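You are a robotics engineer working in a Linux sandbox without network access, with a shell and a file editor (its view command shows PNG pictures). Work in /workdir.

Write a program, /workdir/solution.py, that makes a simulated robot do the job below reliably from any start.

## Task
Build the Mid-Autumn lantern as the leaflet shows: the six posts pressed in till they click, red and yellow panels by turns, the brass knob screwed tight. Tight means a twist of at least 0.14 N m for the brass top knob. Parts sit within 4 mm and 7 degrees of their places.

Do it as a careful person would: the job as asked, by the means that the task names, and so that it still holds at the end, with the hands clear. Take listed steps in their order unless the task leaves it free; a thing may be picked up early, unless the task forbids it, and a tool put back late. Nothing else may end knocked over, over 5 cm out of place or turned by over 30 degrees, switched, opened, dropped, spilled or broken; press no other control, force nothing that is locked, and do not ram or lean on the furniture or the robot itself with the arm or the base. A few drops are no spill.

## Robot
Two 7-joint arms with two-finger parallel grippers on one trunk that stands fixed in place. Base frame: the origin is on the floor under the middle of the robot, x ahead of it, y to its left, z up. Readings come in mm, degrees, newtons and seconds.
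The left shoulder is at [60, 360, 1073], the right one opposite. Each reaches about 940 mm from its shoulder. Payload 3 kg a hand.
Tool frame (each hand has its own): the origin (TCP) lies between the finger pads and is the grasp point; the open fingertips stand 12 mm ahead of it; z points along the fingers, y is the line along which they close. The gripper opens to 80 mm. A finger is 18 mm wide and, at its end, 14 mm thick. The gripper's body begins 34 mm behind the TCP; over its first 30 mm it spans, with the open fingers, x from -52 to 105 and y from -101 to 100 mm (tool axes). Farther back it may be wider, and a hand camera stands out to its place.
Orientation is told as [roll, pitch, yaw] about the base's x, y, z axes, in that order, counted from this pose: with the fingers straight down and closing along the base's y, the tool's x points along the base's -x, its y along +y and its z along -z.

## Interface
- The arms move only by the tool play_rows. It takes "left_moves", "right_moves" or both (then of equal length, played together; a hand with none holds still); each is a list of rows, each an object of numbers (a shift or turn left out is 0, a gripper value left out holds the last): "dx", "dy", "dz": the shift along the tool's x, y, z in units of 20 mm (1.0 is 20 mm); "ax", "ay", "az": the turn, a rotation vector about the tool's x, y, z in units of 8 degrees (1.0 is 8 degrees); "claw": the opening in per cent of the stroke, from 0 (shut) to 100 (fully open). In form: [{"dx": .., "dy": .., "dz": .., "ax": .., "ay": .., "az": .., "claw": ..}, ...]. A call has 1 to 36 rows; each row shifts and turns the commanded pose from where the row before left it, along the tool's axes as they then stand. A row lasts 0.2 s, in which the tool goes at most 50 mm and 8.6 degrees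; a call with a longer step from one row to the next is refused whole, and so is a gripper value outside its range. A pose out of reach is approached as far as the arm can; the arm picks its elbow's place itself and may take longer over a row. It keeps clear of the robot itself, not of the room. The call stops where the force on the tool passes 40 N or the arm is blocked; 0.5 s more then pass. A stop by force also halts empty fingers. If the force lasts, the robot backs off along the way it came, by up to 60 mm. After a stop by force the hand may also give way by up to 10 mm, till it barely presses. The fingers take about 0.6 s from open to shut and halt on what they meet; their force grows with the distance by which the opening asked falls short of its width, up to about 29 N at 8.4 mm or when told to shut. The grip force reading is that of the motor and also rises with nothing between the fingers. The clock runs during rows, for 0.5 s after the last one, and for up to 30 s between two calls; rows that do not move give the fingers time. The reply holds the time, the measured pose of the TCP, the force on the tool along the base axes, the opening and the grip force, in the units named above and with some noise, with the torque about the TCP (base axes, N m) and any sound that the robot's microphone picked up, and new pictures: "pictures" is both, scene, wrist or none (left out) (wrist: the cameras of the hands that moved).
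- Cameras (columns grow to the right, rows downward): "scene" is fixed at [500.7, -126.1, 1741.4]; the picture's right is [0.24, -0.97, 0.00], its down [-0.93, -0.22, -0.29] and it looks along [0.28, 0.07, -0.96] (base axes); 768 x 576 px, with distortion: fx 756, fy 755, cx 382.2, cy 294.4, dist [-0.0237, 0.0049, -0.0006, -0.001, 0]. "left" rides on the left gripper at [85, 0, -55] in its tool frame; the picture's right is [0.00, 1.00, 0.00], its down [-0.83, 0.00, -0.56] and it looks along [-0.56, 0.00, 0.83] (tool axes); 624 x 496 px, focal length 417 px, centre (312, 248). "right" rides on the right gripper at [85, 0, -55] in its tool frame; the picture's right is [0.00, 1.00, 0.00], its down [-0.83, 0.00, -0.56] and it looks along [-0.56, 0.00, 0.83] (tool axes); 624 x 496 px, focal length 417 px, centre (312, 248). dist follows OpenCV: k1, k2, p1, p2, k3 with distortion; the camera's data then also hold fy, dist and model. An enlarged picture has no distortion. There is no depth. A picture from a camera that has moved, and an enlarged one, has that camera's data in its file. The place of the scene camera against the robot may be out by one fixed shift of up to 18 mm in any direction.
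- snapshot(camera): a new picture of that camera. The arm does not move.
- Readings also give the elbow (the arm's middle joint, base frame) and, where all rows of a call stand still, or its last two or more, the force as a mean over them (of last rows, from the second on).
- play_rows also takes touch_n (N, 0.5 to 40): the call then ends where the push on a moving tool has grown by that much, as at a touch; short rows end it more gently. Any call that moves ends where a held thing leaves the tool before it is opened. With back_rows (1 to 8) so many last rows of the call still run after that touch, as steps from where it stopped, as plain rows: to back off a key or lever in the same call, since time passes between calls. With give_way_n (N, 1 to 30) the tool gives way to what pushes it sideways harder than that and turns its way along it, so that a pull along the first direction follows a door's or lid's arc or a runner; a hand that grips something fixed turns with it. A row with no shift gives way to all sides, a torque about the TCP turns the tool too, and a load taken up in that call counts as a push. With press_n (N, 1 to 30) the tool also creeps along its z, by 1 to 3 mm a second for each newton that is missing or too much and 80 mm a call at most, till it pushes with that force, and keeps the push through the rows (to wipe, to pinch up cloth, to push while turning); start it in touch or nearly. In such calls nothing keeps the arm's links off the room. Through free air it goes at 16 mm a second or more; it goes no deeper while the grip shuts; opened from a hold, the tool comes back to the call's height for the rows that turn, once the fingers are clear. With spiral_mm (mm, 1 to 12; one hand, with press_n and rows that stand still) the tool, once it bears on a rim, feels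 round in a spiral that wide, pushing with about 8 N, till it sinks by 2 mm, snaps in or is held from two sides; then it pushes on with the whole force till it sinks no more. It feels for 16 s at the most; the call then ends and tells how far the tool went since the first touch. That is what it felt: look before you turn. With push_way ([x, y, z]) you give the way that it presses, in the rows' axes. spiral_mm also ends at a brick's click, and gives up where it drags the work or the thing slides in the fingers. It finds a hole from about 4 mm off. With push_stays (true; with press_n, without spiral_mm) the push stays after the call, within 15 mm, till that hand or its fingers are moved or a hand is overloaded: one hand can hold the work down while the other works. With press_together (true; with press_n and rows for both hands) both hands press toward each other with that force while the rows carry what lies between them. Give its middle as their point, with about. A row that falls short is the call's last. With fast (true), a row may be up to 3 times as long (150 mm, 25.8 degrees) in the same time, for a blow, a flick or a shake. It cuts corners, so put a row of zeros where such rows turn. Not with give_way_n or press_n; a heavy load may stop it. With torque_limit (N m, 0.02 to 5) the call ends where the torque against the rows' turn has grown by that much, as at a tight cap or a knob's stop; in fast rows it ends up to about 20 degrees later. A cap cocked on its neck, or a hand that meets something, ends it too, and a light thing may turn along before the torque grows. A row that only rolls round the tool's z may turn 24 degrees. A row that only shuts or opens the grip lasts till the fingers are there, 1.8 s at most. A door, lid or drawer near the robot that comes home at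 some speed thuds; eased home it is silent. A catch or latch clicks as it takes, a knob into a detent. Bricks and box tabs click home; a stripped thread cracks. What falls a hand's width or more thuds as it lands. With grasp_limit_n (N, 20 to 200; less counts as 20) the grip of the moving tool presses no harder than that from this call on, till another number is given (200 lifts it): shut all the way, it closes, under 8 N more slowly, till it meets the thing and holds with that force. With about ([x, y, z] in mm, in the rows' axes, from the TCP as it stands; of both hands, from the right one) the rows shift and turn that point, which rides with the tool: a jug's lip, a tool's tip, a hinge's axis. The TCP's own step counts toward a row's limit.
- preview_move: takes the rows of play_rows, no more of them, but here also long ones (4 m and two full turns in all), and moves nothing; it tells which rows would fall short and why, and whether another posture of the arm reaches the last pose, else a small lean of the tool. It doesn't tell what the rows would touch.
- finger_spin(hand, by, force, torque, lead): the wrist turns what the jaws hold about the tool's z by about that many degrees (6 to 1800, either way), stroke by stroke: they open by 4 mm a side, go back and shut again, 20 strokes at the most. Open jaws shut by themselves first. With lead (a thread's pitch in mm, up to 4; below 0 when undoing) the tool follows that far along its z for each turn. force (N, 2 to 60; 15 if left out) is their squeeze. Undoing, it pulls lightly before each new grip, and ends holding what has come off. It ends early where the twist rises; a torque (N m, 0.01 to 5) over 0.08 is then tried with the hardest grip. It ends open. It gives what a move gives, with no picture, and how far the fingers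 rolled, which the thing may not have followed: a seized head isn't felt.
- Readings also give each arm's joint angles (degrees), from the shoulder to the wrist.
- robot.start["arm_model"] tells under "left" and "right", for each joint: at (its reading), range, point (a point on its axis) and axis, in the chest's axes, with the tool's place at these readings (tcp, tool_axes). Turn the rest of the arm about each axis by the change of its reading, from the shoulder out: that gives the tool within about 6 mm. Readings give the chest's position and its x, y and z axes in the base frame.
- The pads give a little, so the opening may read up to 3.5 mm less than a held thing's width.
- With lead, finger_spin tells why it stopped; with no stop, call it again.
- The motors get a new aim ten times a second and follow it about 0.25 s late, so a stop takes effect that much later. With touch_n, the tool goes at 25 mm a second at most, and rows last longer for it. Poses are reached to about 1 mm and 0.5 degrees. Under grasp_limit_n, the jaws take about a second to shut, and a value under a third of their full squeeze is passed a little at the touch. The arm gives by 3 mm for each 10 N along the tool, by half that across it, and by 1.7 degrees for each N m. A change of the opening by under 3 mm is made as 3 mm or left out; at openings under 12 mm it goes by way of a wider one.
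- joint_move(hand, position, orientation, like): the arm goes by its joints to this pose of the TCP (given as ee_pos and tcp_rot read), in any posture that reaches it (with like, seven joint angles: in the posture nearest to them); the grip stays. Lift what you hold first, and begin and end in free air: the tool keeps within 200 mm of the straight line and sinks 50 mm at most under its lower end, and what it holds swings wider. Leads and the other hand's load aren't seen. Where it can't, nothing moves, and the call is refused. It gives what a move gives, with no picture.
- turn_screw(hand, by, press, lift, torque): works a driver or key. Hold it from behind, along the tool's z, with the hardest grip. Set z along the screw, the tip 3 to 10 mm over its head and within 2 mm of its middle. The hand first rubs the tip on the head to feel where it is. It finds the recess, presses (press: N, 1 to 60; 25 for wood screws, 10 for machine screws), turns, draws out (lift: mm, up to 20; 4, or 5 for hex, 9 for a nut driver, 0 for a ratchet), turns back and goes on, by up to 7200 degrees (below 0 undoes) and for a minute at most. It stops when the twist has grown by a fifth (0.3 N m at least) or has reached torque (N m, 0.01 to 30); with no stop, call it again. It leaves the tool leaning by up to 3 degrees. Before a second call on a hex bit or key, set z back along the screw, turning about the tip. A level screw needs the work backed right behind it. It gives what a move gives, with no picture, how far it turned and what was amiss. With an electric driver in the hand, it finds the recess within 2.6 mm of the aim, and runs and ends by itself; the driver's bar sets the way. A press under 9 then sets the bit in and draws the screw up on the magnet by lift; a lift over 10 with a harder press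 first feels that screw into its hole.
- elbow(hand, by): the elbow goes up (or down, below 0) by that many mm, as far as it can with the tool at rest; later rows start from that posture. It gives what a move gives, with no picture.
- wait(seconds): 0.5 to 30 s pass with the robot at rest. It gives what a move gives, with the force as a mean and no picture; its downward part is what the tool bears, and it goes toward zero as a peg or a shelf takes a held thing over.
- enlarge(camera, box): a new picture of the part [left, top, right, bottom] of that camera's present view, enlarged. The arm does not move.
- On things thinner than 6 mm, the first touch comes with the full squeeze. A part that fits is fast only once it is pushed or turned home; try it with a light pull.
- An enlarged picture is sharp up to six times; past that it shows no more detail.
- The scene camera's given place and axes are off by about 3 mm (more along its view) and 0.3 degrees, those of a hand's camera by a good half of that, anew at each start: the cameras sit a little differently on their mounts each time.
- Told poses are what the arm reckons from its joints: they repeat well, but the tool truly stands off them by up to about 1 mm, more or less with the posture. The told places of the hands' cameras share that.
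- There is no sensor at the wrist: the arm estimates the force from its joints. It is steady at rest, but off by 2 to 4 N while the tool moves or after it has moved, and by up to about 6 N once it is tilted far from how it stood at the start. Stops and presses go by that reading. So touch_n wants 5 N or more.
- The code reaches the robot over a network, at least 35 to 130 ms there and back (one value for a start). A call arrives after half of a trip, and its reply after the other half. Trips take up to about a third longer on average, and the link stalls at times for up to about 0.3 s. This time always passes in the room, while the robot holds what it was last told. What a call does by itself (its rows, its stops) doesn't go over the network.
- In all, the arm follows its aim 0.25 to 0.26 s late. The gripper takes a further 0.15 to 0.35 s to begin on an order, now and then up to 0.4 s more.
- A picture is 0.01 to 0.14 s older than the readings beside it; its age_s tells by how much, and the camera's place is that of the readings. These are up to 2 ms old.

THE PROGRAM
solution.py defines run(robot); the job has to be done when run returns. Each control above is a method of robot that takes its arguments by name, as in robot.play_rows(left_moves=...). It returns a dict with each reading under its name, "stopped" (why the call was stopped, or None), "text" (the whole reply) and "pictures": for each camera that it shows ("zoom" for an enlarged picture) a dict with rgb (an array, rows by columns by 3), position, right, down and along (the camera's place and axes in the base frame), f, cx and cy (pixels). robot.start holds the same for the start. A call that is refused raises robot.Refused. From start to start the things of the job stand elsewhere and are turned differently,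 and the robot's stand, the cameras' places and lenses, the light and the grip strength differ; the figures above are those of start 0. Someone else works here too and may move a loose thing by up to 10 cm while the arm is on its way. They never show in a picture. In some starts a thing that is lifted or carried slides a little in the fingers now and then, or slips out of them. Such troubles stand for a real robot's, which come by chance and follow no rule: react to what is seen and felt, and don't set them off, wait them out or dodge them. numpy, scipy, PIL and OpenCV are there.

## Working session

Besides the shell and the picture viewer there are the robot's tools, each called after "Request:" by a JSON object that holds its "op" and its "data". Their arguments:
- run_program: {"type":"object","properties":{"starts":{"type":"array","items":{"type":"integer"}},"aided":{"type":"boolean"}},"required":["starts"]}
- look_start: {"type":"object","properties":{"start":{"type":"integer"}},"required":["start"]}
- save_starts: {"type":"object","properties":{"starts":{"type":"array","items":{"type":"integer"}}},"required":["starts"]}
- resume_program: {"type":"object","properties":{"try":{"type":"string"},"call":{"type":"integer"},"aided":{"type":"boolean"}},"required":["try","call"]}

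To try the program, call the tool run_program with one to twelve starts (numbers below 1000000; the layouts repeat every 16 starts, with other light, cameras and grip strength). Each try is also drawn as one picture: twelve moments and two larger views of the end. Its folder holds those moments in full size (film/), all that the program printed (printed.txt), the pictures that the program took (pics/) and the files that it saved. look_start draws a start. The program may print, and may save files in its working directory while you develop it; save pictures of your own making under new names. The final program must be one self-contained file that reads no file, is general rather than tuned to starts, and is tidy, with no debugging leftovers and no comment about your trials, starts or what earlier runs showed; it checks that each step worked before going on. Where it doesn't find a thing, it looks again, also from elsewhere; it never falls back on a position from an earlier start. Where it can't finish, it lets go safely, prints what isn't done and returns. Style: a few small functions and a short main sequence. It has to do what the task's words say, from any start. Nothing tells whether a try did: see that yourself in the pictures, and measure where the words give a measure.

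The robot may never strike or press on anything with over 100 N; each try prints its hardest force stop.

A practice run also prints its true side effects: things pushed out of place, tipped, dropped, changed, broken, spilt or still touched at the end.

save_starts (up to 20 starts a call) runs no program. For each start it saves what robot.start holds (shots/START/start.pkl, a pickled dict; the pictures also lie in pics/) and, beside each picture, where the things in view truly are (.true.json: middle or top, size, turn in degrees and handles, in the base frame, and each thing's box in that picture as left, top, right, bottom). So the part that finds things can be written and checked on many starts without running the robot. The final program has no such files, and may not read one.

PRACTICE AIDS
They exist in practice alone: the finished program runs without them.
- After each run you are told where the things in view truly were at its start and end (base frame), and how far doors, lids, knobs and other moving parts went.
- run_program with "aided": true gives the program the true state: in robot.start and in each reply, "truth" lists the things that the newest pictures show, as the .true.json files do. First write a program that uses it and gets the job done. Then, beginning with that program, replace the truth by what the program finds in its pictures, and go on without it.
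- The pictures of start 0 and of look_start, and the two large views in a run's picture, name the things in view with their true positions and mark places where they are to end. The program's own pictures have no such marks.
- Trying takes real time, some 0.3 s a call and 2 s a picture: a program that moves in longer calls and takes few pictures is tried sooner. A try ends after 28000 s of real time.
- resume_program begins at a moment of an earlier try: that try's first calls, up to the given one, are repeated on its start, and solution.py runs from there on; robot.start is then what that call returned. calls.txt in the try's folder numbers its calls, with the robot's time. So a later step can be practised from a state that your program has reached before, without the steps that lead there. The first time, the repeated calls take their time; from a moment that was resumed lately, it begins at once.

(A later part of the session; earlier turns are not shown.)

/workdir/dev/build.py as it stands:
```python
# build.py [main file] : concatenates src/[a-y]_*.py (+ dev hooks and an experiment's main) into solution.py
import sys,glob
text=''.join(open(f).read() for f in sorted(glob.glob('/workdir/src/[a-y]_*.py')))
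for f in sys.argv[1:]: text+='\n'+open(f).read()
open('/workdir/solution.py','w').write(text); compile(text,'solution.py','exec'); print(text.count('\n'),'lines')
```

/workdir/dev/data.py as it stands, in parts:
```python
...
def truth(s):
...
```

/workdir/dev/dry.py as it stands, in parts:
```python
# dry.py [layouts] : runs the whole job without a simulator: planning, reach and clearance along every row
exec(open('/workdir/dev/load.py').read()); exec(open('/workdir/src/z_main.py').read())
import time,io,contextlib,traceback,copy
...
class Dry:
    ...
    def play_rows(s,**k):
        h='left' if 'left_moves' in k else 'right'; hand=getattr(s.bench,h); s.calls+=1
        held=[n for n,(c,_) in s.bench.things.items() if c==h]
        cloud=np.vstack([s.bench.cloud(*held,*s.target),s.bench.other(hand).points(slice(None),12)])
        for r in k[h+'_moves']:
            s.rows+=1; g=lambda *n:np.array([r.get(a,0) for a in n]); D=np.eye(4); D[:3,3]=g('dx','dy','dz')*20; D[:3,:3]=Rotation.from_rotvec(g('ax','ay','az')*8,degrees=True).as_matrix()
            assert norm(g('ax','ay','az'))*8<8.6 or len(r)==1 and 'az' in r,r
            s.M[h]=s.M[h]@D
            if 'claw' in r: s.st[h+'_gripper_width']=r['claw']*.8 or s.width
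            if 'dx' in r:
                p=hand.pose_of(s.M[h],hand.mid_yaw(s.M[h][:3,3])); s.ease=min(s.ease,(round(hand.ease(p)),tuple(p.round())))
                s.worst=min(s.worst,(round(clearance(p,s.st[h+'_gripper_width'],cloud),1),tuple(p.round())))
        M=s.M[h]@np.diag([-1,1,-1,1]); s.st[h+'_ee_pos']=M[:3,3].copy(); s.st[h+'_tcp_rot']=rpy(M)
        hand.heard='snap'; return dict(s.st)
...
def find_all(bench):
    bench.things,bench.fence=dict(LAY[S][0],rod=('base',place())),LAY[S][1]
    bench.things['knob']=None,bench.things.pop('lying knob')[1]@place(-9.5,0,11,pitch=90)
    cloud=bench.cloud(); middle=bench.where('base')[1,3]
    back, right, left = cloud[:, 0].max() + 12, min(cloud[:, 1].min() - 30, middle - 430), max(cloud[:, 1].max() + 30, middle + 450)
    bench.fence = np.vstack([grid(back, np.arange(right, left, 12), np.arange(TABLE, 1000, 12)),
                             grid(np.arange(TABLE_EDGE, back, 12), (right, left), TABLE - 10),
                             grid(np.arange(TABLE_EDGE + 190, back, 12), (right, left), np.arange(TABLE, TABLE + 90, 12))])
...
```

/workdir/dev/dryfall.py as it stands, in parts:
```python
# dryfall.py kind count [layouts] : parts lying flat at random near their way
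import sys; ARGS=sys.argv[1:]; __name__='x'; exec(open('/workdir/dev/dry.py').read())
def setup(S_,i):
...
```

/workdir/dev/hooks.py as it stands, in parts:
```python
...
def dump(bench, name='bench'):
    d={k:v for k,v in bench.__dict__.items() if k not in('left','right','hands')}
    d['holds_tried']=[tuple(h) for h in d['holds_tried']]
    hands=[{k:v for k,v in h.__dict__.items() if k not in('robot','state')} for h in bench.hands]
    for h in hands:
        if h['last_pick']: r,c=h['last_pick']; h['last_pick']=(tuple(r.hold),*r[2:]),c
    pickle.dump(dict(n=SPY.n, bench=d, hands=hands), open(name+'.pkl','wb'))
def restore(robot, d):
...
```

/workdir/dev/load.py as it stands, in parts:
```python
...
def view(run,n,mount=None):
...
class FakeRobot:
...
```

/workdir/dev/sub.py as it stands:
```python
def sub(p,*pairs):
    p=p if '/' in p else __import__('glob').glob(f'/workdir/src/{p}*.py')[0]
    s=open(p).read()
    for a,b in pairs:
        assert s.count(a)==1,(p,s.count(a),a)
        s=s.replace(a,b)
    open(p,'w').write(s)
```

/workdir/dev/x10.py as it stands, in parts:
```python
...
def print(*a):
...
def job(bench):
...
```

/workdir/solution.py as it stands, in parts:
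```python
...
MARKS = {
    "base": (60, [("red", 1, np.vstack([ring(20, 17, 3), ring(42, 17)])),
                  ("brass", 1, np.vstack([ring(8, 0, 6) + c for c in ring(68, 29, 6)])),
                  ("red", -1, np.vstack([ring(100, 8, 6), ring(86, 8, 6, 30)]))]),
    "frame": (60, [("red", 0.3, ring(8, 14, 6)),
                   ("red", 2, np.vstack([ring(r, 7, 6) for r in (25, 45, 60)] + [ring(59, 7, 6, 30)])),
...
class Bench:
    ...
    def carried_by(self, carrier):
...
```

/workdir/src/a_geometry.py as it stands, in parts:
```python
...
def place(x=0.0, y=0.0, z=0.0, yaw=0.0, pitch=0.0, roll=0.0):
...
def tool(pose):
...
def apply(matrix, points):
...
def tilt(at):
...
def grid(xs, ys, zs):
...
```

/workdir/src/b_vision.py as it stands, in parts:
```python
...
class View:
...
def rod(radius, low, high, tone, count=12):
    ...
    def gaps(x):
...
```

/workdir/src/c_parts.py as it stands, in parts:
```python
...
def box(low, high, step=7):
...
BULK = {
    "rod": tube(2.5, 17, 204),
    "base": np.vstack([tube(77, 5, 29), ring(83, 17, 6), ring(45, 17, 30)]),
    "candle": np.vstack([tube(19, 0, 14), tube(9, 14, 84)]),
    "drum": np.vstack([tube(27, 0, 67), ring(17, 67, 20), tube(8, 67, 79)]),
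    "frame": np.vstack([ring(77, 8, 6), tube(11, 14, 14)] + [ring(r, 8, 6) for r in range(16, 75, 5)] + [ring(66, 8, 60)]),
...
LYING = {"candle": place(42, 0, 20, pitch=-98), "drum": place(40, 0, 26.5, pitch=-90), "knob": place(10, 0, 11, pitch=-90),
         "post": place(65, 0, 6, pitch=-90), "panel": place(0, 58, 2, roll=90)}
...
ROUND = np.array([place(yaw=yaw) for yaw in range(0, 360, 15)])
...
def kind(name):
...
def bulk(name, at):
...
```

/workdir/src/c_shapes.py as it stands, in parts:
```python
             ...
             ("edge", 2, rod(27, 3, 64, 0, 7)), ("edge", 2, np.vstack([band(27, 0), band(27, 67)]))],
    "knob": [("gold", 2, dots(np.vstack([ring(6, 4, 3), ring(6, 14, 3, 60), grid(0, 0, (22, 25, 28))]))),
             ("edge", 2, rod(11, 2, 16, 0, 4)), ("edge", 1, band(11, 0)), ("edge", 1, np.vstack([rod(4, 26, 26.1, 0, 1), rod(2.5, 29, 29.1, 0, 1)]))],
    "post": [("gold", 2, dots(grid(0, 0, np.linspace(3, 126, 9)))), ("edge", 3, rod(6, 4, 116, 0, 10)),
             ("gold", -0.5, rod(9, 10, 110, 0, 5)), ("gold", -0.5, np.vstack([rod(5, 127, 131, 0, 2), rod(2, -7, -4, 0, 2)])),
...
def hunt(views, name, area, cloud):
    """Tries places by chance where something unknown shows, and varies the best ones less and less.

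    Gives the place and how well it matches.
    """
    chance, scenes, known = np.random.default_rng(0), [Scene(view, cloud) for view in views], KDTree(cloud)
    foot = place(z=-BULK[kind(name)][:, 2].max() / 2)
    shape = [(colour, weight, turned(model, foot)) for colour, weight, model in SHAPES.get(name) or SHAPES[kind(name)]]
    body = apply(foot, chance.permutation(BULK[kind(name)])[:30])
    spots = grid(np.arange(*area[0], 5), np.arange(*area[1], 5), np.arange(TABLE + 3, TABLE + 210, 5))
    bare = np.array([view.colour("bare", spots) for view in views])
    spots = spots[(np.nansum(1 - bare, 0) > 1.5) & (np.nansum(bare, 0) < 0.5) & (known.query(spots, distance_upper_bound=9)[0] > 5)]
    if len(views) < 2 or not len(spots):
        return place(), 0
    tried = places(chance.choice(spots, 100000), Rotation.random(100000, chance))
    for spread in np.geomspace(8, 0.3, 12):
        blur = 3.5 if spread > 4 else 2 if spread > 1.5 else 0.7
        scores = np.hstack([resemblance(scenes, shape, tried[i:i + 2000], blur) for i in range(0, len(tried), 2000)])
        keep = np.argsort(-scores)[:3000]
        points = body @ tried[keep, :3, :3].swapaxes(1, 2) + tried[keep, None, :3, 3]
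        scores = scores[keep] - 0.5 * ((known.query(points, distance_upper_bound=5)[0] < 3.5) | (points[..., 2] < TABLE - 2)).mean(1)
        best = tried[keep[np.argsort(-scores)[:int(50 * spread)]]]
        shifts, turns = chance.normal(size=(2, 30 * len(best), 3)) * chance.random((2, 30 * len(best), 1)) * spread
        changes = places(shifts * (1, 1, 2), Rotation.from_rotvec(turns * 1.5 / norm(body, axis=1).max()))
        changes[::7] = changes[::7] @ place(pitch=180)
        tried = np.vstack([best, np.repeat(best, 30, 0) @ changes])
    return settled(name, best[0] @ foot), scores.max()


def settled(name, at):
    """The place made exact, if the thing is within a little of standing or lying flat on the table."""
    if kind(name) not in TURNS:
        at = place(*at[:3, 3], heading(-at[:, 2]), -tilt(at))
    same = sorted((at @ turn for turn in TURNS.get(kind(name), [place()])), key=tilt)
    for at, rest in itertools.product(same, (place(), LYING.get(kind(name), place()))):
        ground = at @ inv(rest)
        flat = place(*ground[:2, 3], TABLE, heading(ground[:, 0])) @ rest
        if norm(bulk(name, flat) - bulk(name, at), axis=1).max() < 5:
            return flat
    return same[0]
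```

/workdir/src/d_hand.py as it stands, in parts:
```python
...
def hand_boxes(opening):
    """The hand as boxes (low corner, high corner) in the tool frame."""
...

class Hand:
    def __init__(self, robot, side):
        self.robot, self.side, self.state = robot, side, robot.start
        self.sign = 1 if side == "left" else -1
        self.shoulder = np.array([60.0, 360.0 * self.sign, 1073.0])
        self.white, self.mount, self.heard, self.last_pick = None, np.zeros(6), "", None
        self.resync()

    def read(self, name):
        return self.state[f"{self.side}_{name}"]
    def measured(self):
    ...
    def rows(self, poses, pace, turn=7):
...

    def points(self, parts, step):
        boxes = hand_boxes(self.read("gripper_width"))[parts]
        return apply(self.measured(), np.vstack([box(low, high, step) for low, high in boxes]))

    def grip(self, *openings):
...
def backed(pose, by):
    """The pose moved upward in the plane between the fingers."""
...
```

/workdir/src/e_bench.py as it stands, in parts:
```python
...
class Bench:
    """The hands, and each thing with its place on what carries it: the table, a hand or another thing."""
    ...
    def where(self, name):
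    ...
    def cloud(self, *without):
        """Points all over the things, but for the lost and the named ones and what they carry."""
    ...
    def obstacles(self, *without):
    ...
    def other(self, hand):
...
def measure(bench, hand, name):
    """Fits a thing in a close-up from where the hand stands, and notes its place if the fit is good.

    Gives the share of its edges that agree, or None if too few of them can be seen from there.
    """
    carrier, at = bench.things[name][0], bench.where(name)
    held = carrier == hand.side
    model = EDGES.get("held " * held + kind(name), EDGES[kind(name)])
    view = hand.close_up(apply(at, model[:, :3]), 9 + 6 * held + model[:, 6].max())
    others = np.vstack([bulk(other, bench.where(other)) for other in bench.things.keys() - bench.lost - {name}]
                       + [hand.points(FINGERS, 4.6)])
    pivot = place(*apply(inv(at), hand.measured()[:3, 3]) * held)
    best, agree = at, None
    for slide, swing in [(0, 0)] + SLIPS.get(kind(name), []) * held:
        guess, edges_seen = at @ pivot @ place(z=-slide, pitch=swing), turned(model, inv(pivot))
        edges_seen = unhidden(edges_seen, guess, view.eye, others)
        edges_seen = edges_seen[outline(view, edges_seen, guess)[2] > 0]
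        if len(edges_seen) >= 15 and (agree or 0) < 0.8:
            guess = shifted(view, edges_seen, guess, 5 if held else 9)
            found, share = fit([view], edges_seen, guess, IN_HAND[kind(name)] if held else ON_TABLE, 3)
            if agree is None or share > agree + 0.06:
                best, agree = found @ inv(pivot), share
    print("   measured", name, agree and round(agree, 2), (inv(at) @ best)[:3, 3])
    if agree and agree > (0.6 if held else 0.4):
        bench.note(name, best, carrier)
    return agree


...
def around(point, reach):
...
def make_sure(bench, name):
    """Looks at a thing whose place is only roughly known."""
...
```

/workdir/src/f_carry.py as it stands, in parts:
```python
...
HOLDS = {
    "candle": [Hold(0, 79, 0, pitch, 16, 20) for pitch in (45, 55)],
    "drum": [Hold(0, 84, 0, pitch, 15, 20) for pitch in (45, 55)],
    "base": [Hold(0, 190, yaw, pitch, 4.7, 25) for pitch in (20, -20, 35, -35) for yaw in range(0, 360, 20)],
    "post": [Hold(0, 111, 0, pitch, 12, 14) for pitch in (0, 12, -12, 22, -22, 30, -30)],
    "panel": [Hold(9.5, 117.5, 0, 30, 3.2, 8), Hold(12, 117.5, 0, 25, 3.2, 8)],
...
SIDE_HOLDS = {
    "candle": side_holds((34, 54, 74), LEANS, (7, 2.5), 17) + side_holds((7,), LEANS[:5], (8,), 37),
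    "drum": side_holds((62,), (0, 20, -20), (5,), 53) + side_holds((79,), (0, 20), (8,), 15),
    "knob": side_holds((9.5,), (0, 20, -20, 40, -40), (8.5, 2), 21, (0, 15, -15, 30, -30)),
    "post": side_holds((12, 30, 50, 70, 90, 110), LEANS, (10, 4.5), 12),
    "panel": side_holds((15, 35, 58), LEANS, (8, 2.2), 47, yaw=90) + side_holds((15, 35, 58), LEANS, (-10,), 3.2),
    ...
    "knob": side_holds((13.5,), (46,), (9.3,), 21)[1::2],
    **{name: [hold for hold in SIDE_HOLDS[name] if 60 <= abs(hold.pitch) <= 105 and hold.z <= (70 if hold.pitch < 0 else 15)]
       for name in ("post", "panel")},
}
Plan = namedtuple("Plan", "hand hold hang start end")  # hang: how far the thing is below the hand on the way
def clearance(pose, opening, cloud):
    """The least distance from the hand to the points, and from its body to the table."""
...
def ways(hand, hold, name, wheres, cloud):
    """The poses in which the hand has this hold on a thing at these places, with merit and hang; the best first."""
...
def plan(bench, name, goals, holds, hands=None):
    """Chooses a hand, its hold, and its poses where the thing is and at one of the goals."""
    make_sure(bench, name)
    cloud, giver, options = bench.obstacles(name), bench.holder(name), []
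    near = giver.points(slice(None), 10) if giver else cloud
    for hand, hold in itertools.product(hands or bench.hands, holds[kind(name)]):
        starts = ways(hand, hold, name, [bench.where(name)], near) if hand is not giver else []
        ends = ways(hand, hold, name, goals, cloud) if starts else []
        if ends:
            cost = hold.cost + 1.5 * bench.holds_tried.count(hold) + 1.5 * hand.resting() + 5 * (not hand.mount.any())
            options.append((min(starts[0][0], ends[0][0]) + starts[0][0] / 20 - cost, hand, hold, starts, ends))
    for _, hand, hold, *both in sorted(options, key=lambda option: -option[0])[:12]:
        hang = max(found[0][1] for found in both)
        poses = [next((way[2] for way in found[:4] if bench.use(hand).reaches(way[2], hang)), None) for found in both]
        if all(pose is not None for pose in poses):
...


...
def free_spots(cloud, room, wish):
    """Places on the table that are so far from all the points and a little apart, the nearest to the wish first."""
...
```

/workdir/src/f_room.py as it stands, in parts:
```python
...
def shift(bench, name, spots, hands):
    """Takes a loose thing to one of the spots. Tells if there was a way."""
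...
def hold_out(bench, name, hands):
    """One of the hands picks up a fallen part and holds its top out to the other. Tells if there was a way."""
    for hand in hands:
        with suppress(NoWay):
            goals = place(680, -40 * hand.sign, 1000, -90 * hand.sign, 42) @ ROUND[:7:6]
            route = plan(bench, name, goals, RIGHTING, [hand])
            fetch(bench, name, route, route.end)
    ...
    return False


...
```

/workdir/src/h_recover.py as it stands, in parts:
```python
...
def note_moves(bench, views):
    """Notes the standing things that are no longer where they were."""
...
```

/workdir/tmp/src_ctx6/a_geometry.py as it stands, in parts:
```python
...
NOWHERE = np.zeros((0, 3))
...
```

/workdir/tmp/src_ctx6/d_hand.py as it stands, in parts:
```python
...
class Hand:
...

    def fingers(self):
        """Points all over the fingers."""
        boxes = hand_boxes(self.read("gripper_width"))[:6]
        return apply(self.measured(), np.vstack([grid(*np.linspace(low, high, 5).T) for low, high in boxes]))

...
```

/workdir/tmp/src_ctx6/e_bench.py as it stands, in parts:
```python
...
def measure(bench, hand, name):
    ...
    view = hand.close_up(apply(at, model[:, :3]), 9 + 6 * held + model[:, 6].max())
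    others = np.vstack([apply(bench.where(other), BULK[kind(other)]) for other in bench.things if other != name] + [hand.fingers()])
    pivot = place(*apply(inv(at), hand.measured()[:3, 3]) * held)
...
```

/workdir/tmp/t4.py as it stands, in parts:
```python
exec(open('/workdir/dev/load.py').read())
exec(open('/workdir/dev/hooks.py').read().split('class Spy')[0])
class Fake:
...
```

```bash
cd /workdir && cat > tmp/d2.py <<'E'
import sys; sys.argv=sys.argv[:1]; exec(open('/workdir/dev/dryfall.py').read())
bench,_=setup(0,11)
for name in ('post 5','panel 5'):
  g,t=bench.right,bench.left; rows={}
  for hold in SIDE_HOLDS[kind(name)]:
    if hold.cost: continue
    goals=place(680,-40*g.sign,1000,-90*g.sign,42)@ROUND[:7:6]
    w=ways(g,hold,name,goals,NOWHERE)
    if not w: rows.setdefault((hold.width,hold.z),[]).append(f'{hold.pitch}:--'); continue
    pose=w[0][2]; at=tool(pose)@inv(hold.matrix)
    near=apply(tool(pose),np.vstack([box(a,b,10) for a,b in hand_boxes(hold.width+14)]))
    best=max([(min(clearance(p,h.width+24,near) for p in (x[2],backed(x[2],32),backed(x[2],60))),h.pitch) for h in HOLDS[kind(name)] for x in ways(t,h,name,[at],near)[:1]],default=(-9,0))
    rows.setdefault((hold.width,hold.z),[]).append(f'{hold.pitch}:{best[0]:.0f}')
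  for k,v in rows.items(): print(name,k,' '.join(sorted(v,key=lambda s:int(s.split(':')[0]))))
E
python tmp/d2.py
```

```text
post 5 (12.0, 12) -132:-- -120:-- -105:99 -90:99 -75:93 -60:26 -48:12 48:-9 60:-9 75:3 90:22 105:63 120:-- 132:--
post 5 (12.0, 30) -132:-- -120:-- -105:99 -90:99 -75:30 -60:13 -48:-9 48:-9 60:-9 75:-9 90:18 105:45 120:-- 132:--
post 5 (12.0, 50) -132:-- -120:-- -105:55 -90:38 -75:13 -60:3 -48:-9 48:-9 60:-9 75:-9 90:7 105:27 120:-- 132:--
post 5 (12.0, 70) -132:-- -120:-- -105:48 -90:19 -75:5 -60:-9 -48:-9 48:-9 60:-9 75:-9 90:-9 105:22 120:-- 132:--
post 5 (12.0, 90) -132:-- -120:-- -105:8 -90:3 -75:-9 -60:-9 -48:-9 48:-9 60:-9 75:-9 90:-9 105:4 120:-- 132:--
post 5 (12.0, 110) -132:-- -120:-- -105:-9 -90:-9 -75:-9 -60:-9 -48:-9 48:-9 60:-9 75:-9 90:-9 105:-9 120:-- 132:--
panel 5 (47.0, 15) -132:-9 -120:-9 -105:-9 -90:99 -75:53 -60:14 -48:-9 48:-9 60:-9 75:-9 90:1 105:-9 120:-9 132:-9
panel 5 (47.0, 35) -132:-9 -120:-9 -105:-9 -90:62 -75:11 -60:-0 -48:-9 48:-9 60:-9 75:-9 90:11 105:-9 120:-9 132:-9
panel 5 (47.0, 58) -132:-9 -120:-9 -105:-9 -90:20 -75:4 -60:-9 -48:-9 48:-9 60:-9 75:-9 90:20 105:4 120:-9 132:-9
panel 5 (3.2, 15) -132:-9 -120:-9 -105:-9 -90:63 -75:47 -60:31 -48:11 48:-9 60:-9 75:5 90:-9 105:-9 120:-9 132:-9
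panel 5 (3.2, 35) -132:-9 -120:-9 -105:-9 -90:49 -75:32 -60:13 -48:-9 48:-9 60:-9 75:-9 90:4 105:-9 120:-9 132:-9
panel 5 (3.2, 58) -132:-9 -120:-9 -105:-9 -90:26 -75:10 -60:-9 -48:-9 48:-9 60:-9 75:-9 90:26 105:10 120:-9 132:-9
```

```bash
cd /workdir && cat > tmp/ed.py <<'E'
exec(open('dev/sub.py').read())
sub('d_',('''    def points(self, parts, step):
        boxes = hand_boxes(self.read("gripper_width"))[parts]
        return apply(self.measured(), np.vstack([box(low, high, step) for low, high in boxes]))
''','''    def fingers(self):
        boxes = hand_boxes(self.read("gripper_width"))[FINGERS]
        return apply(self.measured(), np.vstack([box(low, high, 4.6) for low, high in boxes]))
'''),('''class Hand:
''','''def berth(at):
    """Points all over the room that one hand leaves to the other."""
    return apply(at, np.vstack([box(low - 8, high + 8, 14) for low, high in hand_boxes(50)]))


class Hand:
'''))
sub('e_',('hand.points(FINGERS, 4.6)','hand.fingers()'))
sub('f_carry',('giver.points(slice(None), 10) if giver','berth(giver.measured()) if giver'),
('''    **{name: [hold for hold in SIDE_HOLDS[name] if 60 <= abs(hold.pitch) <= 105 and hold.z <= (70 if hold.pitch < 0 else 15)]
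       for name in ("post", "panel")},
''','''    "post": [hold for hold in SIDE_HOLDS["post"] if hold.z <= min(70, 2.2 * abs(hold.pitch) - (115 if hold.pitch < 0 else 165))],
    "panel": [hold for hold in SIDE_HOLDS["panel"] if -90 <= hold.pitch <= -50 - hold.z / 1.6],
'''))
sub('f_room',('''    for hand in hands:
        with suppress(NoWay):
            goals = place(680, -40 * hand.sign, 1000, -90 * hand.sign, 42) @ ROUND[:7:6]
''','''    for lean, hand in itertools.product((42, 72), hands):
        with suppress(NoWay):
            goals = place(680, -40 * hand.sign, 1000, -90 * hand.sign, lean) @ ROUND[:7:6]
'''))
sub('/workdir/dev/dry.py',('s.bench.other(hand).points(slice(None),12)','apply(s.M[s.bench.other(hand).side],np.vstack([box(a,b,12) for a,b in hand_boxes(20)]))'))
E
python tmp/ed.py
export OMP_NUM_THREADS=1 OPENBLAS_NUM_THREADS=1; (timeout 400 python dev/dryfall.py panel 2 $(seq 0 15) > tmp/a.txt 2>&1 &  timeout 400 python dev/dryfall.py post 2 $(seq 0 15) > tmp/b.txt 2>&1; wait); cat tmp/a.txt tmp/b.txt | sed 's/\[p[^]]*\] //g'; python dev/resume.py 036_79 st398 16 16
```

```text
0 panel 3 [755. -29.] 131 base 30.0  TROUBLE ther  1 s
5 panel 4 [ 564. -240.] 1 base -10.0  TROUBLE ther  1 s
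5 panel 1 [ 561. -253.] 181 base -10.0  TROUBLE ther  1 s
6 panel 3 [ 665. -509.] 281 base -100.0 paR-90 paL25   clear 1.3 [ 622. -518.  732.   11.    0.   -0.] 0 s
7 panel 3 [ 632. -236.] 108 base -100.0 paR-90 paL25   clear 0.4 [ 591. -250.  732.   18.    0.   -0.] 0 s
11 panel 0 [732. -44.] 20 base -100.0  TROUBLE ther  1 s
12 panel 1 [714. -85.] 295 base 0.0  TROUBLE ther  1 s
13 panel 5 [766. -16.] 328 base 10.0  TROUBLE ther  1 s
14 panel 3 [ 600. -444.] 11 base -100.0 paR120 paR-75 paL25   clear 0.5 [ 608. -487.  747.  -79.   30.    0.] 2 s

 panel 26 of 32
1 post 2 [ 754. -262.] 270 base -50.0  TROUBLE ther  3 s
3 post 5 [ 803. -222.] 254 base -100.0  TROUBLE ther  3 s
4 post 4 [ 739. -329.] 80 base -0.0 poR90 poR90 poL0   clear 0.5 [ 734. -354.  734.   80.    0.    0.] 5 s
4 post 4 [ 811. -479.] 180 base -0.0  TROUBLE ther  4 s
5 post 4 [ 734. -209.] 309 base -10.0  TROUBLE ther  4 s
6 post 2 [ 593. -364.] 243 base -100.0  TROUBLE ther  2 s
10 post 4 [ 763. -277.] 294 base -90.0  TROUBLE ther  3 s
11 post 0 [ 602. -273.] 58 base -100.0  TROUBLE ther  3 s
12 post 3 [ 810. -269.] 280 base 0.0  TROUBLE ther  3 s

 post 24 of 32
1606 lines
resume 036_start79 call 398
```

```bash
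cd /workdir && cat > dev/resume.py <<'E'
# resume.py run_start:dump:FIRST:LAST ... [extra .py files] : builds a dev solution that goes on from the matching dump; prints the call numbers
import sys,pickle,glob,subprocess
import numpy as np
exec(open('/workdir/src/a_geometry.py').read()); states=[]
for arg in [a for a in sys.argv[1:] if ':' in a]:
    key,name,first,last=arg.split(':'); run,start=key.split('_'); path=glob.glob(f'/workdir/runs/{run}_*{start}*/{name}.pkl')[0]; d=pickle.load(open(path,'rb')); b=d['bench']
    if 'unsure' not in b:
        b['unsure']={'knob'}
        for k,v in b['lost'].items(): b['things'][k]=None,v
        b['lost']={k.replace('lying ','') for k in b['lost']}; b['holds_tried']=[]; b['upset']=name[1] in 'tl'
        if 'lying knob' in b['things']: c,at=b['things'].pop('lying knob'); b['things']['knob']=c,at@place(-9.5,0,11,pitch=90)
        lp=b.pop('last_pick')
        for h in d['hands']:
            h['pose']=np.r_[h['pose'],0]; h['last_pick']=None
            if lp and lp[0][0]==h['side']: (s,hold,p,q),c=lp; h['last_pick']=(hold[:6],111,np.r_[p,0],np.r_[q,0]),c
    states.append((np.r_[d['hands'][0]['pose'][:3],d['hands'][1]['pose'][:3]].tolist(),pickle.dumps(d),int(first),int(last))); print('resume',path.split('/')[3],'call',d['n'])
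open('/workdir/tmp/state.py','w').write(f'''STATES={states!r}
def run(robot):
    global FIRST,LAST
    _,d,FIRST,LAST=min(STATES,key=lambda s:norm(np.r_[robot.start['left_ee_pos'],robot.start['right_ee_pos']]-s[0])); job(restore(robot,pickle.loads(d)))
''')
subprocess.run(['python','dev/build.py','dev/hooks.py','src/z_main.py','dev/x10.py','tmp/state.py',*[a for a in sys.argv[1:] if ':' not in a]])
E
python dev/resume.py 036_79:st398:16:16 036_71:st33:2:2 036_75:st33:2:2 036_77:st185:7:8
```

```text
1609 lines
resume 036_start79 call 398
resume 036_start71 call 33
resume 036_start75 call 33
resume 036_start77 call 185
```

Request:
{"op": "resume_program", "data": {"try": "036_start71", "call": 33, "aided": true}}

```text
start 71: the program ran to its end; ended at 79 s after 14 calls; force stops 0; side effects: none; picture: runs/037_start71/film.png
truly, at the start (base frame, mm): lantern base middle [822.0, -95.0, 822.0], turned -85.0 degrees; red silk panel middle [667.0, -301.0, 790.0], turned 17.0 degrees; yellow silk panel middle [699.0, -408.0, 790.0], turned 17.0 degrees; red silk panel middle [677.0, -335.0, 790.0], turned 17.0 degrees; shadow drum middle [718.0, 284.0, 759.0], turned 148.0 degrees; yellow silk panel middle [710.0, -445.0, 790.0], turned 17.0 degrees; red silk panel middle [688.0, -372.0, 790.0], turned 17.0 degrees; yellow silk panel middle [721.0, -483.0, 790.0], turned 17.0 degrees; green lantern roof middle [805.0, 145.0, 741.0], turned -90.0 degrees; electric candle middle [586.0, 184.0, 762.0], turned 128.0 degrees; six-sided top frame middle [631.0, 47.0, 727.0], turned -86.0 degrees; bamboo post middle [841.0, -221.0, 797.0], turned 0.0 degrees; bamboo post middle [842.0, -263.0, 797.0], turned 0.0 degrees; bamboo post middle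 [842.0, -305.0, 797.0], turned 0.0 degrees; bamboo post middle [842.0, -347.0, 797.0], turned 0.0 degrees; bamboo post middle [843.0, -389.0, 797.0], turned 0.0 degrees
truly, at the end (base frame, mm): lantern base middle [822.0, -95.0, 822.0], turned -85.0 degrees; red silk panel middle [667.0, -301.0, 790.0], turned 17.0 degrees; yellow silk panel middle [699.0, -408.0, 790.0], turned 17.0 degrees; red silk panel middle [677.0, -335.0, 790.0], turned 17.0 degrees; shadow drum middle [718.0, 284.0, 759.0], turned 148.0 degrees; yellow silk panel middle [710.0, -445.0, 790.0], turned 17.0 degrees; red silk panel middle [688.0, -372.0, 790.0], turned 17.0 degrees; yellow silk panel middle [721.0, -483.0, 790.0], turned 17.0 degrees; green lantern roof middle [805.0, 145.0, 741.0], turned -90.0 degrees; electric candle middle [693.0, 63.0, 737.0], turned -67.0 degrees; six-sided top frame middle [631.0, 47.0, 727.0], turned -86.0 degrees; bamboo post middle [841.0, -221.0, 797.0], turned 0.0 degrees; bamboo post middle [842.0, -263.0, 797.0], turned 0.0 degrees; bamboo post middle [842.0, -305.0, 797.0], turned 0.0 degrees; bamboo post middle [842.0, -347.0, 797.0], turned 0.0 degrees; bamboo post middle [843.0, -389.0, 797.0], turned 0.0 degrees
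sist
    recover(bench)
    ~~~~~~~^^^^^^^
  File "solution.py", line 1592, in recover
    def recover(bench): save(bench,f't{SPY.n}'); _recover(bench); save(bench,f'r{SPY.n}')
                                                 ~~~~~~~~^^^^^^^
  File "solution.py", line 1457, in recover
    note_moves(bench, views)
    ~~~~~~~~~~^^^^^^^^^^^^^^
  File "solution.py", line 1429, in note_moves
    for name in MARKS.keys() & bench.carried_by(None) - bench.lost - {"knob"}:
                               ~~~~~~~~~~~~~~~~~~~~~~~^~~~~~~~~~~~
TypeError: unsupported operand type(s) for -: 'list' and 'set'
```

Request:
{"op": "resume_program", "data": {"try": "036_start79", "call": 398, "aided": true}}

```text
start 79: the program ran to its end; ended at 716 s after 13 calls; force stops 0; side effects: none; picture: runs/038_start79/film.png
truly, at the start (base frame, mm): lantern base middle [792.0, -46.0, 822.0], turned -85.0 degrees; red silk panel middle [684.0, -181.0, 790.0], turned -11.0 degrees; yellow silk panel middle [662.0, -290.0, 790.0], turned -11.0 degrees; red silk panel middle [677.0, -216.0, 790.0], turned -11.0 degrees; shadow drum middle [701.0, 400.0, 759.0], turned 46.0 degrees; yellow silk panel middle [655.0, -328.0, 790.0], turned -11.0 degrees; red silk panel middle [670.0, -253.0, 790.0], turned -11.0 degrees; yellow silk panel middle [647.0, -367.0, 790.0], turned -11.0 degrees; green lantern roof middle [805.0, 195.0, 741.0], turned -90.0 degrees; electric candle middle [593.0, 334.0, 762.0], turned -112.0 degrees; six-sided top frame middle [608.0, 165.0, 727.0], turned -165.0 degrees; bamboo post middle [848.0, -177.0, 797.0], turned 5.0 degrees; bamboo post middle [851.0, -218.0, 797.0], turned 5.0 degrees; bamboo post middle [855.0, -260.0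, 797.0], turned 5.0 degrees; bamboo post middle [858.0, -302.0, 797.0], turned 5.0 degrees; bamboo post middle [862.0, -344.0, 797.0], turned 5.0 degrees
truly, at the end (base frame, mm): lantern base middle [635.0, -53.0, 822.0], turned -77.0 degrees; red silk panel middle [689.0, -41.0, 794.0], turned -77.0 degrees; yellow silk panel middle [691.0, -267.0, 754.0], turned -144.0 degrees; shadow drum middle [635.0, -53.0, 797.0], turned -90.0 degrees; yellow silk panel middle [655.0, -326.0, 790.0], turned -11.0 degrees; red silk panel middle [619.0, -109.0, 794.0], turned -18.0 degrees; yellow silk panel middle [653.0, 3.0, 794.0], turned -17.0 degrees; green lantern roof middle [805.0, 195.0, 741.0], turned -90.0 degrees; six-sided top frame middle [608.0, 165.0, 727.0], turned -165.0 degrees; bamboo post middle [650.0, -119.0, 802.0], turned 13.0 degrees; bamboo post middle [585.0, -99.0, 802.0], turned 58.0 degrees; bamboo post middle [685.0, -7.0, 802.0], turned -77.0 degrees; bamboo post middle [700.0, -73.0, 802.0], turned 103.0 degrees; brass top knob middle [610.0, 295.0, 731.0], turned 1.0 degrees; toffee middle [612.0, -540.0, 728.0], turned -90.0 degrees; black plug middle [721.0, 466.0, 726.0], turned -90.0 degrees
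sist
    recover(bench)
    ~~~~~~~^^^^^^^
  File "solution.py", line 1592, in recover
    def recover(bench): save(bench,f't{SPY.n}'); _recover(bench); save(bench,f'r{SPY.n}')
                                                 ~~~~~~~~^^^^^^^
  File "solution.py", line 1457, in recover
    note_moves(bench, views)
    ~~~~~~~~~~^^^^^^^^^^^^^^
  File "solution.py", line 1429, in note_moves
    for name in MARKS.keys() & bench.carried_by(None) - bench.lost - {"knob"}:
                               ~~~~~~~~~~~~~~~~~~~~~~~^~~~~~~~~~~~
TypeError: unsupported operand type(s) for -: 'list' and 'set'
```

```bash
cd /workdir && python - <<'E'
exec(open('dev/sub.py').read())
sub('h_',('''MARKS.keys() & bench.carried_by(None) - bench.lost - {"knob"}''','''sorted(MARKS.keys() - bench.lost - {"knob"} & {*bench.carried_by(None)})'''))
E
cat tmp/h1.py tmp/par.sh; ls runs/036_start72/v* | head -12 | tr '\n' ' '; python -m pyflakes solution.py 2>&1 | head
```

```text
exec(open('dev/load.py').read().replace('def dots','def dots_'))
import time
C=pickle.load(open('tmp/cases.pkl','rb'))
def bench_of(run,dump):
    b=Bench(FakeRobot()); b.__dict__.update(pickle.load(open(f'runs/{run}/{dump}.pkl','rb'))['bench']); return b
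def crop(v,name,at,c,txt):
    im=v.raw.copy(); im=cv2.resize(im,None,fx=2,fy=2)
    for col,w,m in SHAPES.get(name) or SHAPES[kind(name)]:
        px,_,s=outline(v,m,at)
        for u in px[s>0]: cv2.circle(im,tuple(int(a) for a in (u*2+.5)*16),24,(0,255,255) if col=='edge' else (0,0,255),-1,cv2.LINE_AA,4)
    u=2*np.clip(v.pixels(np.array(c)),(125,100),(499,396)).astype(int); im=im[u[1]-200:u[1]+200,u[0]-250:u[0]+250].copy()
    cv2.putText(im,txt,(3,28),0,1,(0,0,255),2); return im
if __name__=='__main__':
  for i in [int(a) for a in sys.argv[1:]]:
    run,name,ns,t,dump=C[i]; vs=[view(run,n) for n in ns]; b=bench_of(run,dump); t0=time.time()
    b.fence=NOWHERE; last=b.lost[name]; cloud=b.cloud(); out=[]; got=False
    for k in range(6):
        at,s=hunt(vs,name,[(max(530,last[0,3]-220),min(920,last[0,3]+220)),(last[1,3]-230,last[1,3]+230)],cloud)
        c=apply(at,(0,0,BULK[kind(name)][:,2].max()/2)); cloud=np.vstack([cloud,apply(at,BULK[kind(name)])])
        if norm(c-t['centre'])<25 and not got:
            out.append(f'*{s:.2f} {(c-t["centre"]).round(1)} tilt {tilt(at):.0f}/{t["tilt"]}'); got=True
            v=min(vs,key=lambda v:norm(v.pixels(c)-(312,200))); pickle.dump((at,s,crop(v,name,at,c,f'{i} {s:.2f}')),open(f'tmp/hunt{i}.pkl','wb'))
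        else:
            T=[x for l in open(f'runs/{run}/truth.txt') if int(l.split(' ',1)[0]) in ns for x in eval(l.split(' ',1)[1]) if kind(name) in x['name'] and 'rack' not in x['name']]
            other=min(norm(c-x['centre']) for x in T)
            out.append(f'other {s:.2f}' if other<6 else f'FALSE {s:.2f} {c.round()} t{tilt(at):.0f} d{other:.0f}')
            if other>=6: break
    print(i,name,*out,sep=' | ',flush=True)
# par.sh script a b c ... : splits the arguments over two processes
export OMP_NUM_THREADS=1 OPENBLAS_NUM_THREADS=1; s=$1; shift; A=(); B=(); i=0
for x in "$@"; do if ((i++%2)); then B+=($x); else A+=($x); fi; done
timeout 570 python $s ${A[@]} > tmp/pa.txt 2>&1 & timeout 570 python $s ${B[@]} > tmp/pb.txt 2>&1; wait; cat tmp/pa.txt tmp/pb.txt | sort -s -n -k1,1
runs/036_start72/v0004.pkl runs/036_start72/v0007.pkl runs/036_start72/v0011.pkl runs/036_start72/v0014.pkl runs/036_start72/v0016.pkl runs/036_start72/v0018.pkl runs/036_start72/v0020.pkl runs/036_start72/v0022.pkl runs/036_start72/v0028.pkl runs/036_start72/v0037.pkl runs/036_start72/v0038.pkl runs/036_start72/v0048.pkl 
python3.13: No module named pyflakes
```

```bash
cd /workdir && cat > tmp/h2.py <<'E'
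exec(open('dev/load.py').read())
import time
for s in sys.argv[1:]:
    run=f'036_start{s}'; d=pickle.load(open(f'runs/{run}/s2.pkl','rb')); b=Bench(FakeRobot()); b.things=d['bench']['things']
    b.things['knob']=None,b.things.pop('lying knob')[1]@place(-9.5,0,11,pitch=90)
    ns=sorted(int(f[-8:-4]) for f in glob.glob(f'runs/{run}/v*.pkl')); vs=[view(run,n) for n in ns[:4]]
    T={o['name']:o for l in open(f'runs/{run}/truth.txt').readlines()[:8] for o in eval(l.split(' ',1)[1])}; out=[]
    if s=='68': note_moves(b,vs)
    for name,V,r in (('frame',vs,200),('roof',vs,200),('base',vs,200),('knob',vs,200),('frame',[view(run,n) for n in ns[4:8]],50)):
        t=time.time(); at,sc=hunt(V,name,around(b.where(name)[:3,3],r),b.cloud(name)); t=time.time()-t
        c=apply(at,(0,0,102 if name=='base' else BULK[name][:,2].max()/2)); tr=[o for k,o in T.items() if name in k]
        out.append(f"{name} {sc:.2f} {(c-tr[0]['centre']).round() if tr else (c-b.where(name)[:3,3]).round()} t{tilt(at):.0f} {t:.0f}s")
    print(s,*out,sep=' | ',flush=True)
E
bash tmp/par.sh tmp/h2.py 68 69 70 71 72 73 74 75
```

```text
   again base 0.95 0.95 [815.6 -23.2] 0
   again candle 0.87 0.86 [779.3 382.4] 1
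   again drum 0.95 0.95 [655.  226.8] 1
   again frame 1.0 1.0 [629.3  47.9] 2
   again panel rack 0.8 0.8 [ 646.8 -230.6] 1
   again post rack 0.94 0.94 [ 848.8 -298.8] 0
   again roof 0.89 0.89 [802.5 196.1] 1
68 | frame 0.87 [ 3. -1. -6.] t1 7s | roof 0.74 [ 2. -1.  0.] t0 7s | base 0.75 [ 4.  2. -4.] t2 9s | knob 0.75 [11. -5.  5.] t22 5s | frame 0.89 [ 1. -0. -6.] t3 7s
69 | frame 0.89 [-1.  0. -0.] t178 7s | roof 0.80 [-1. -0.  0.] t0 7s | base 0.83 [0. 0. 0.] t0 9s | knob 0.69 [ -68. -189.  144.] t178 5s | frame 0.90 [0. 0. 0.] t0 7s
70 | frame 0.87 [ 1. -2. -1.] t175 7s | roof 0.72 [ 2. -2.  0.] t0 7s | base 0.77 [ 2. -4.  0.] t0 9s | knob 0.67 [ 151. -190.   59.] t149 5s | frame 0.85 [1. 2. 0.] t0 7s
71 | frame 0.87 [ 0. -1. -3.] t2 7s | roof 0.75 [ 1. -1.  0.] t0 7s | base 0.78 [ 1. -2.  0.] t0 9s | knob 0.70 [ 124. -192.  137.] t147 5s | frame 0.86 [-2.  1.  2.] t177 7s
72 | frame 0.88 [-1. -1. -1.] t178 7s | roof 0.79 [-0. -1.  0.] t0 7s | base 0.81 [ 1. -2.  0.] t0 9s | knob 0.73 [7. 1. 4.] t31 5s | frame 0.90 [ 0. -0.  2.] t179 7s
73 | frame 0.85 [ 0.  2. -1.] t177 7s | roof 0.71 [-1.  1. -1.] t3 7s | base 0.76 [ 1. -0.  0.] t0 9s | knob 0.67 [ -83. -171.  108.] t173 5s | frame 0.88 [-2.  2.  0.] t0 7s
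74 | frame 0.87 [ 2.  2. -2.] t3 7s | roof 0.78 [4. 1. 0.] t0 7s | base 0.79 [3. 1. 0.] t0 9s | knob 0.74 [  33. -172.  146.] t33 5s | frame 0.85 [-2.  1.  2.] t176 7s
75 | frame 0.88 [ 0. -0. -4.] t2 7s | roof 0.78 [-1.  0.  0.] t0 7s | base 0.80 [-1.  1.  0.] t0 9s | knob 0.66 [ 130. -187.    9.] t114 5s | frame 0.89 [-1.  1.  1.] t178 7s
```

```bash
cd /workdir && python - <<'E'
exec(open('dev/sub.py').read())
sub('c_shapes',('''grid(0, 0, (22, 25, 28))]))),
''','''grid(0, 0, (22, 25, 28))]))),
             ("gold", -1.5, np.vstack([rod(15, 2, 18, 0, 3), rod(9, 27, 35, 0, 2)])),
'''),
('''        best = tried[keep[np''','''        scores -= (kind(name) not in LYING) * (tried[keep, 2, 2] < 0)
        best = tried[keep[np'''),
('''chance.permutation(BULK[kind(name)])[:30])''','''chance.choice(BULK[kind(name)], 40) * grid((1, 0.5), (1, 0.5), [1] * 10))'''),
('''        if norm(bulk(name, flat) - bulk(name, at), axis=1).max() < 5:
''','''        gaps = bulk(name, at) - bulk(name, flat)
        if norm(gaps - gaps.mean(0), axis=1).max() < 4.5 and gaps[:, 2].mean() < 4:
'''))
E
bash tmp/par.sh tmp/h2.py 68 69 70 71 72 73 74 75 76 77 78 79 | grep -v again
```

```text
68 | frame 0.87 [ 3. -1.  0.] t0 7s | roof 0.74 [ 1. -1.  0.] t0 7s | base 0.73 [ 1. -0.  0.] t0 9s | knob 0.76 [12. -3.  2.] t33 7s | frame 0.89 [ 1. -0.  0.] t0 7s
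69 | frame 0.88 [-1.  0.  0.] t0 7s | roof 0.80 [ 1. -1.  0.] t0 7s | base 0.84 [ 1. -0.  0.] t0 9s | knob 0.71 [ 7.  3. -1.] t72 7s | frame 0.90 [0. 0. 0.] t0 7s
70 | frame 0.87 [ 2. -1.  0.] t0 7s | roof 0.71 [ 2. -1.  0.] t0 7s | base 0.77 [ 3. -4.  0.] t0 9s | knob 0.77 [ 6. -0. -1.] t74 7s | frame 0.85 [1. 3. 0.] t0 7s
71 | frame 0.87 [ 1. -1.  0.] t0 7s | roof 0.76 [ 2. -1.  0.] t0 7s | base 0.78 [ 0. -2.  0.] t0 9s | knob 0.76 [ 6. -2.  2.] t36 7s | frame 0.86 [-1.  1.  0.] t0 7s
72 | frame 0.88 [-0. -2.  0.] t0 7s | roof 0.78 [ 0. -1.  0.] t0 7s | base 0.81 [ 1. -1.  0.] t0 9s | knob 0.76 [ 4. -0.  5.] t21 7s | frame 0.89 [ 0. -1.  0.] t0 7s
73 | frame 0.85 [1. 1. 0.] t0 7s | roof 0.70 [-0.  2. -1.] t6 7s | base 0.76 [ 0. -0.  0.] t0 9s | knob 0.72 [180.  67.  28.] t42 7s | frame 0.87 [-2.  2.  0.] t0 7s
74 | frame 0.87 [2. 2. 0.] t0 7s | roof 0.78 [2. 1. 0.] t0 7s | base 0.79 [3. 1. 0.] t0 9s | knob 0.74 [13.  2. -1.] t52 7s | frame 0.84 [-2.  0.  0.] t5 7s
75 | frame 0.88 [ 1. -0.  0.] t0 7s | roof 0.78 [-1.  0.  0.] t0 7s | base 0.80 [-1.  1.  0.] t0 9s | knob 0.71 [ 7. -3.  2.] t54 7s | frame 0.89 [-0.  0.  0.] t0 7s
76 | frame 0.88 [ 1. -1.  0.] t0 7s | roof 0.77 [ 1. -2.  0.] t0 7s | base 0.80 [ 0. -2.  0.] t0 9s | knob 0.70 [12.  2.  5.] t28 7s | frame 0.84 [-0. -1.  0.] t0 7s
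77 | frame 0.87 [-1. -2.  0.] t0 7s | roof 0.79 [-5. -2.  0.] t0 7s | base 0.80 [-3. -0.  0.] t0 9s | knob 0.73 [13. -2.  0.] t90 7s | frame 0.85 [-2. -1.  0.] t0 7s
78 | frame 0.88 [0. 0. 0.] t0 7s | roof 0.78 [-0.  2.  0.] t0 7s | base 0.80 [2. 0. 0.] t0 9s | knob 0.73 [16. -1.  3.] t39 7s | frame 0.82 [ 0. -2.  0.] t0 7s
79 | frame 0.88 [-0.  1.  0.] t0 7s | roof 0.78 [ 0. -0.  0.] t0 7s | base 0.79 [ 0. -0.  0.] t0 9s | knob 0.77 [4. 3. 7.] t28 7s | frame 0.90 [1. 0. 0.] t0 7s
```

```bash
cd /workdir && cat > tmp/x.py <<'E'
def stages(bench):
    yield {"find the parts": (find_all,)}
    yield {"check the left camera": (calibrate, bench.left, "frame")}
    def knob(bench):
        for k in range(3):
            at=bench.where('knob')
            shift(bench,'knob',free_spots(bench.obstacles('knob'),45,(620,at[1,3]))[:12],[bench.left]); make_sure(bench,'knob')
            if tilt(bench.where('knob'))<5: break
    yield {"knob": (knob,)}
E
python dev/build.py dev/hooks.py src/z_main.py dev/x10.py tmp/x.py
```

```text
1617 lines
```

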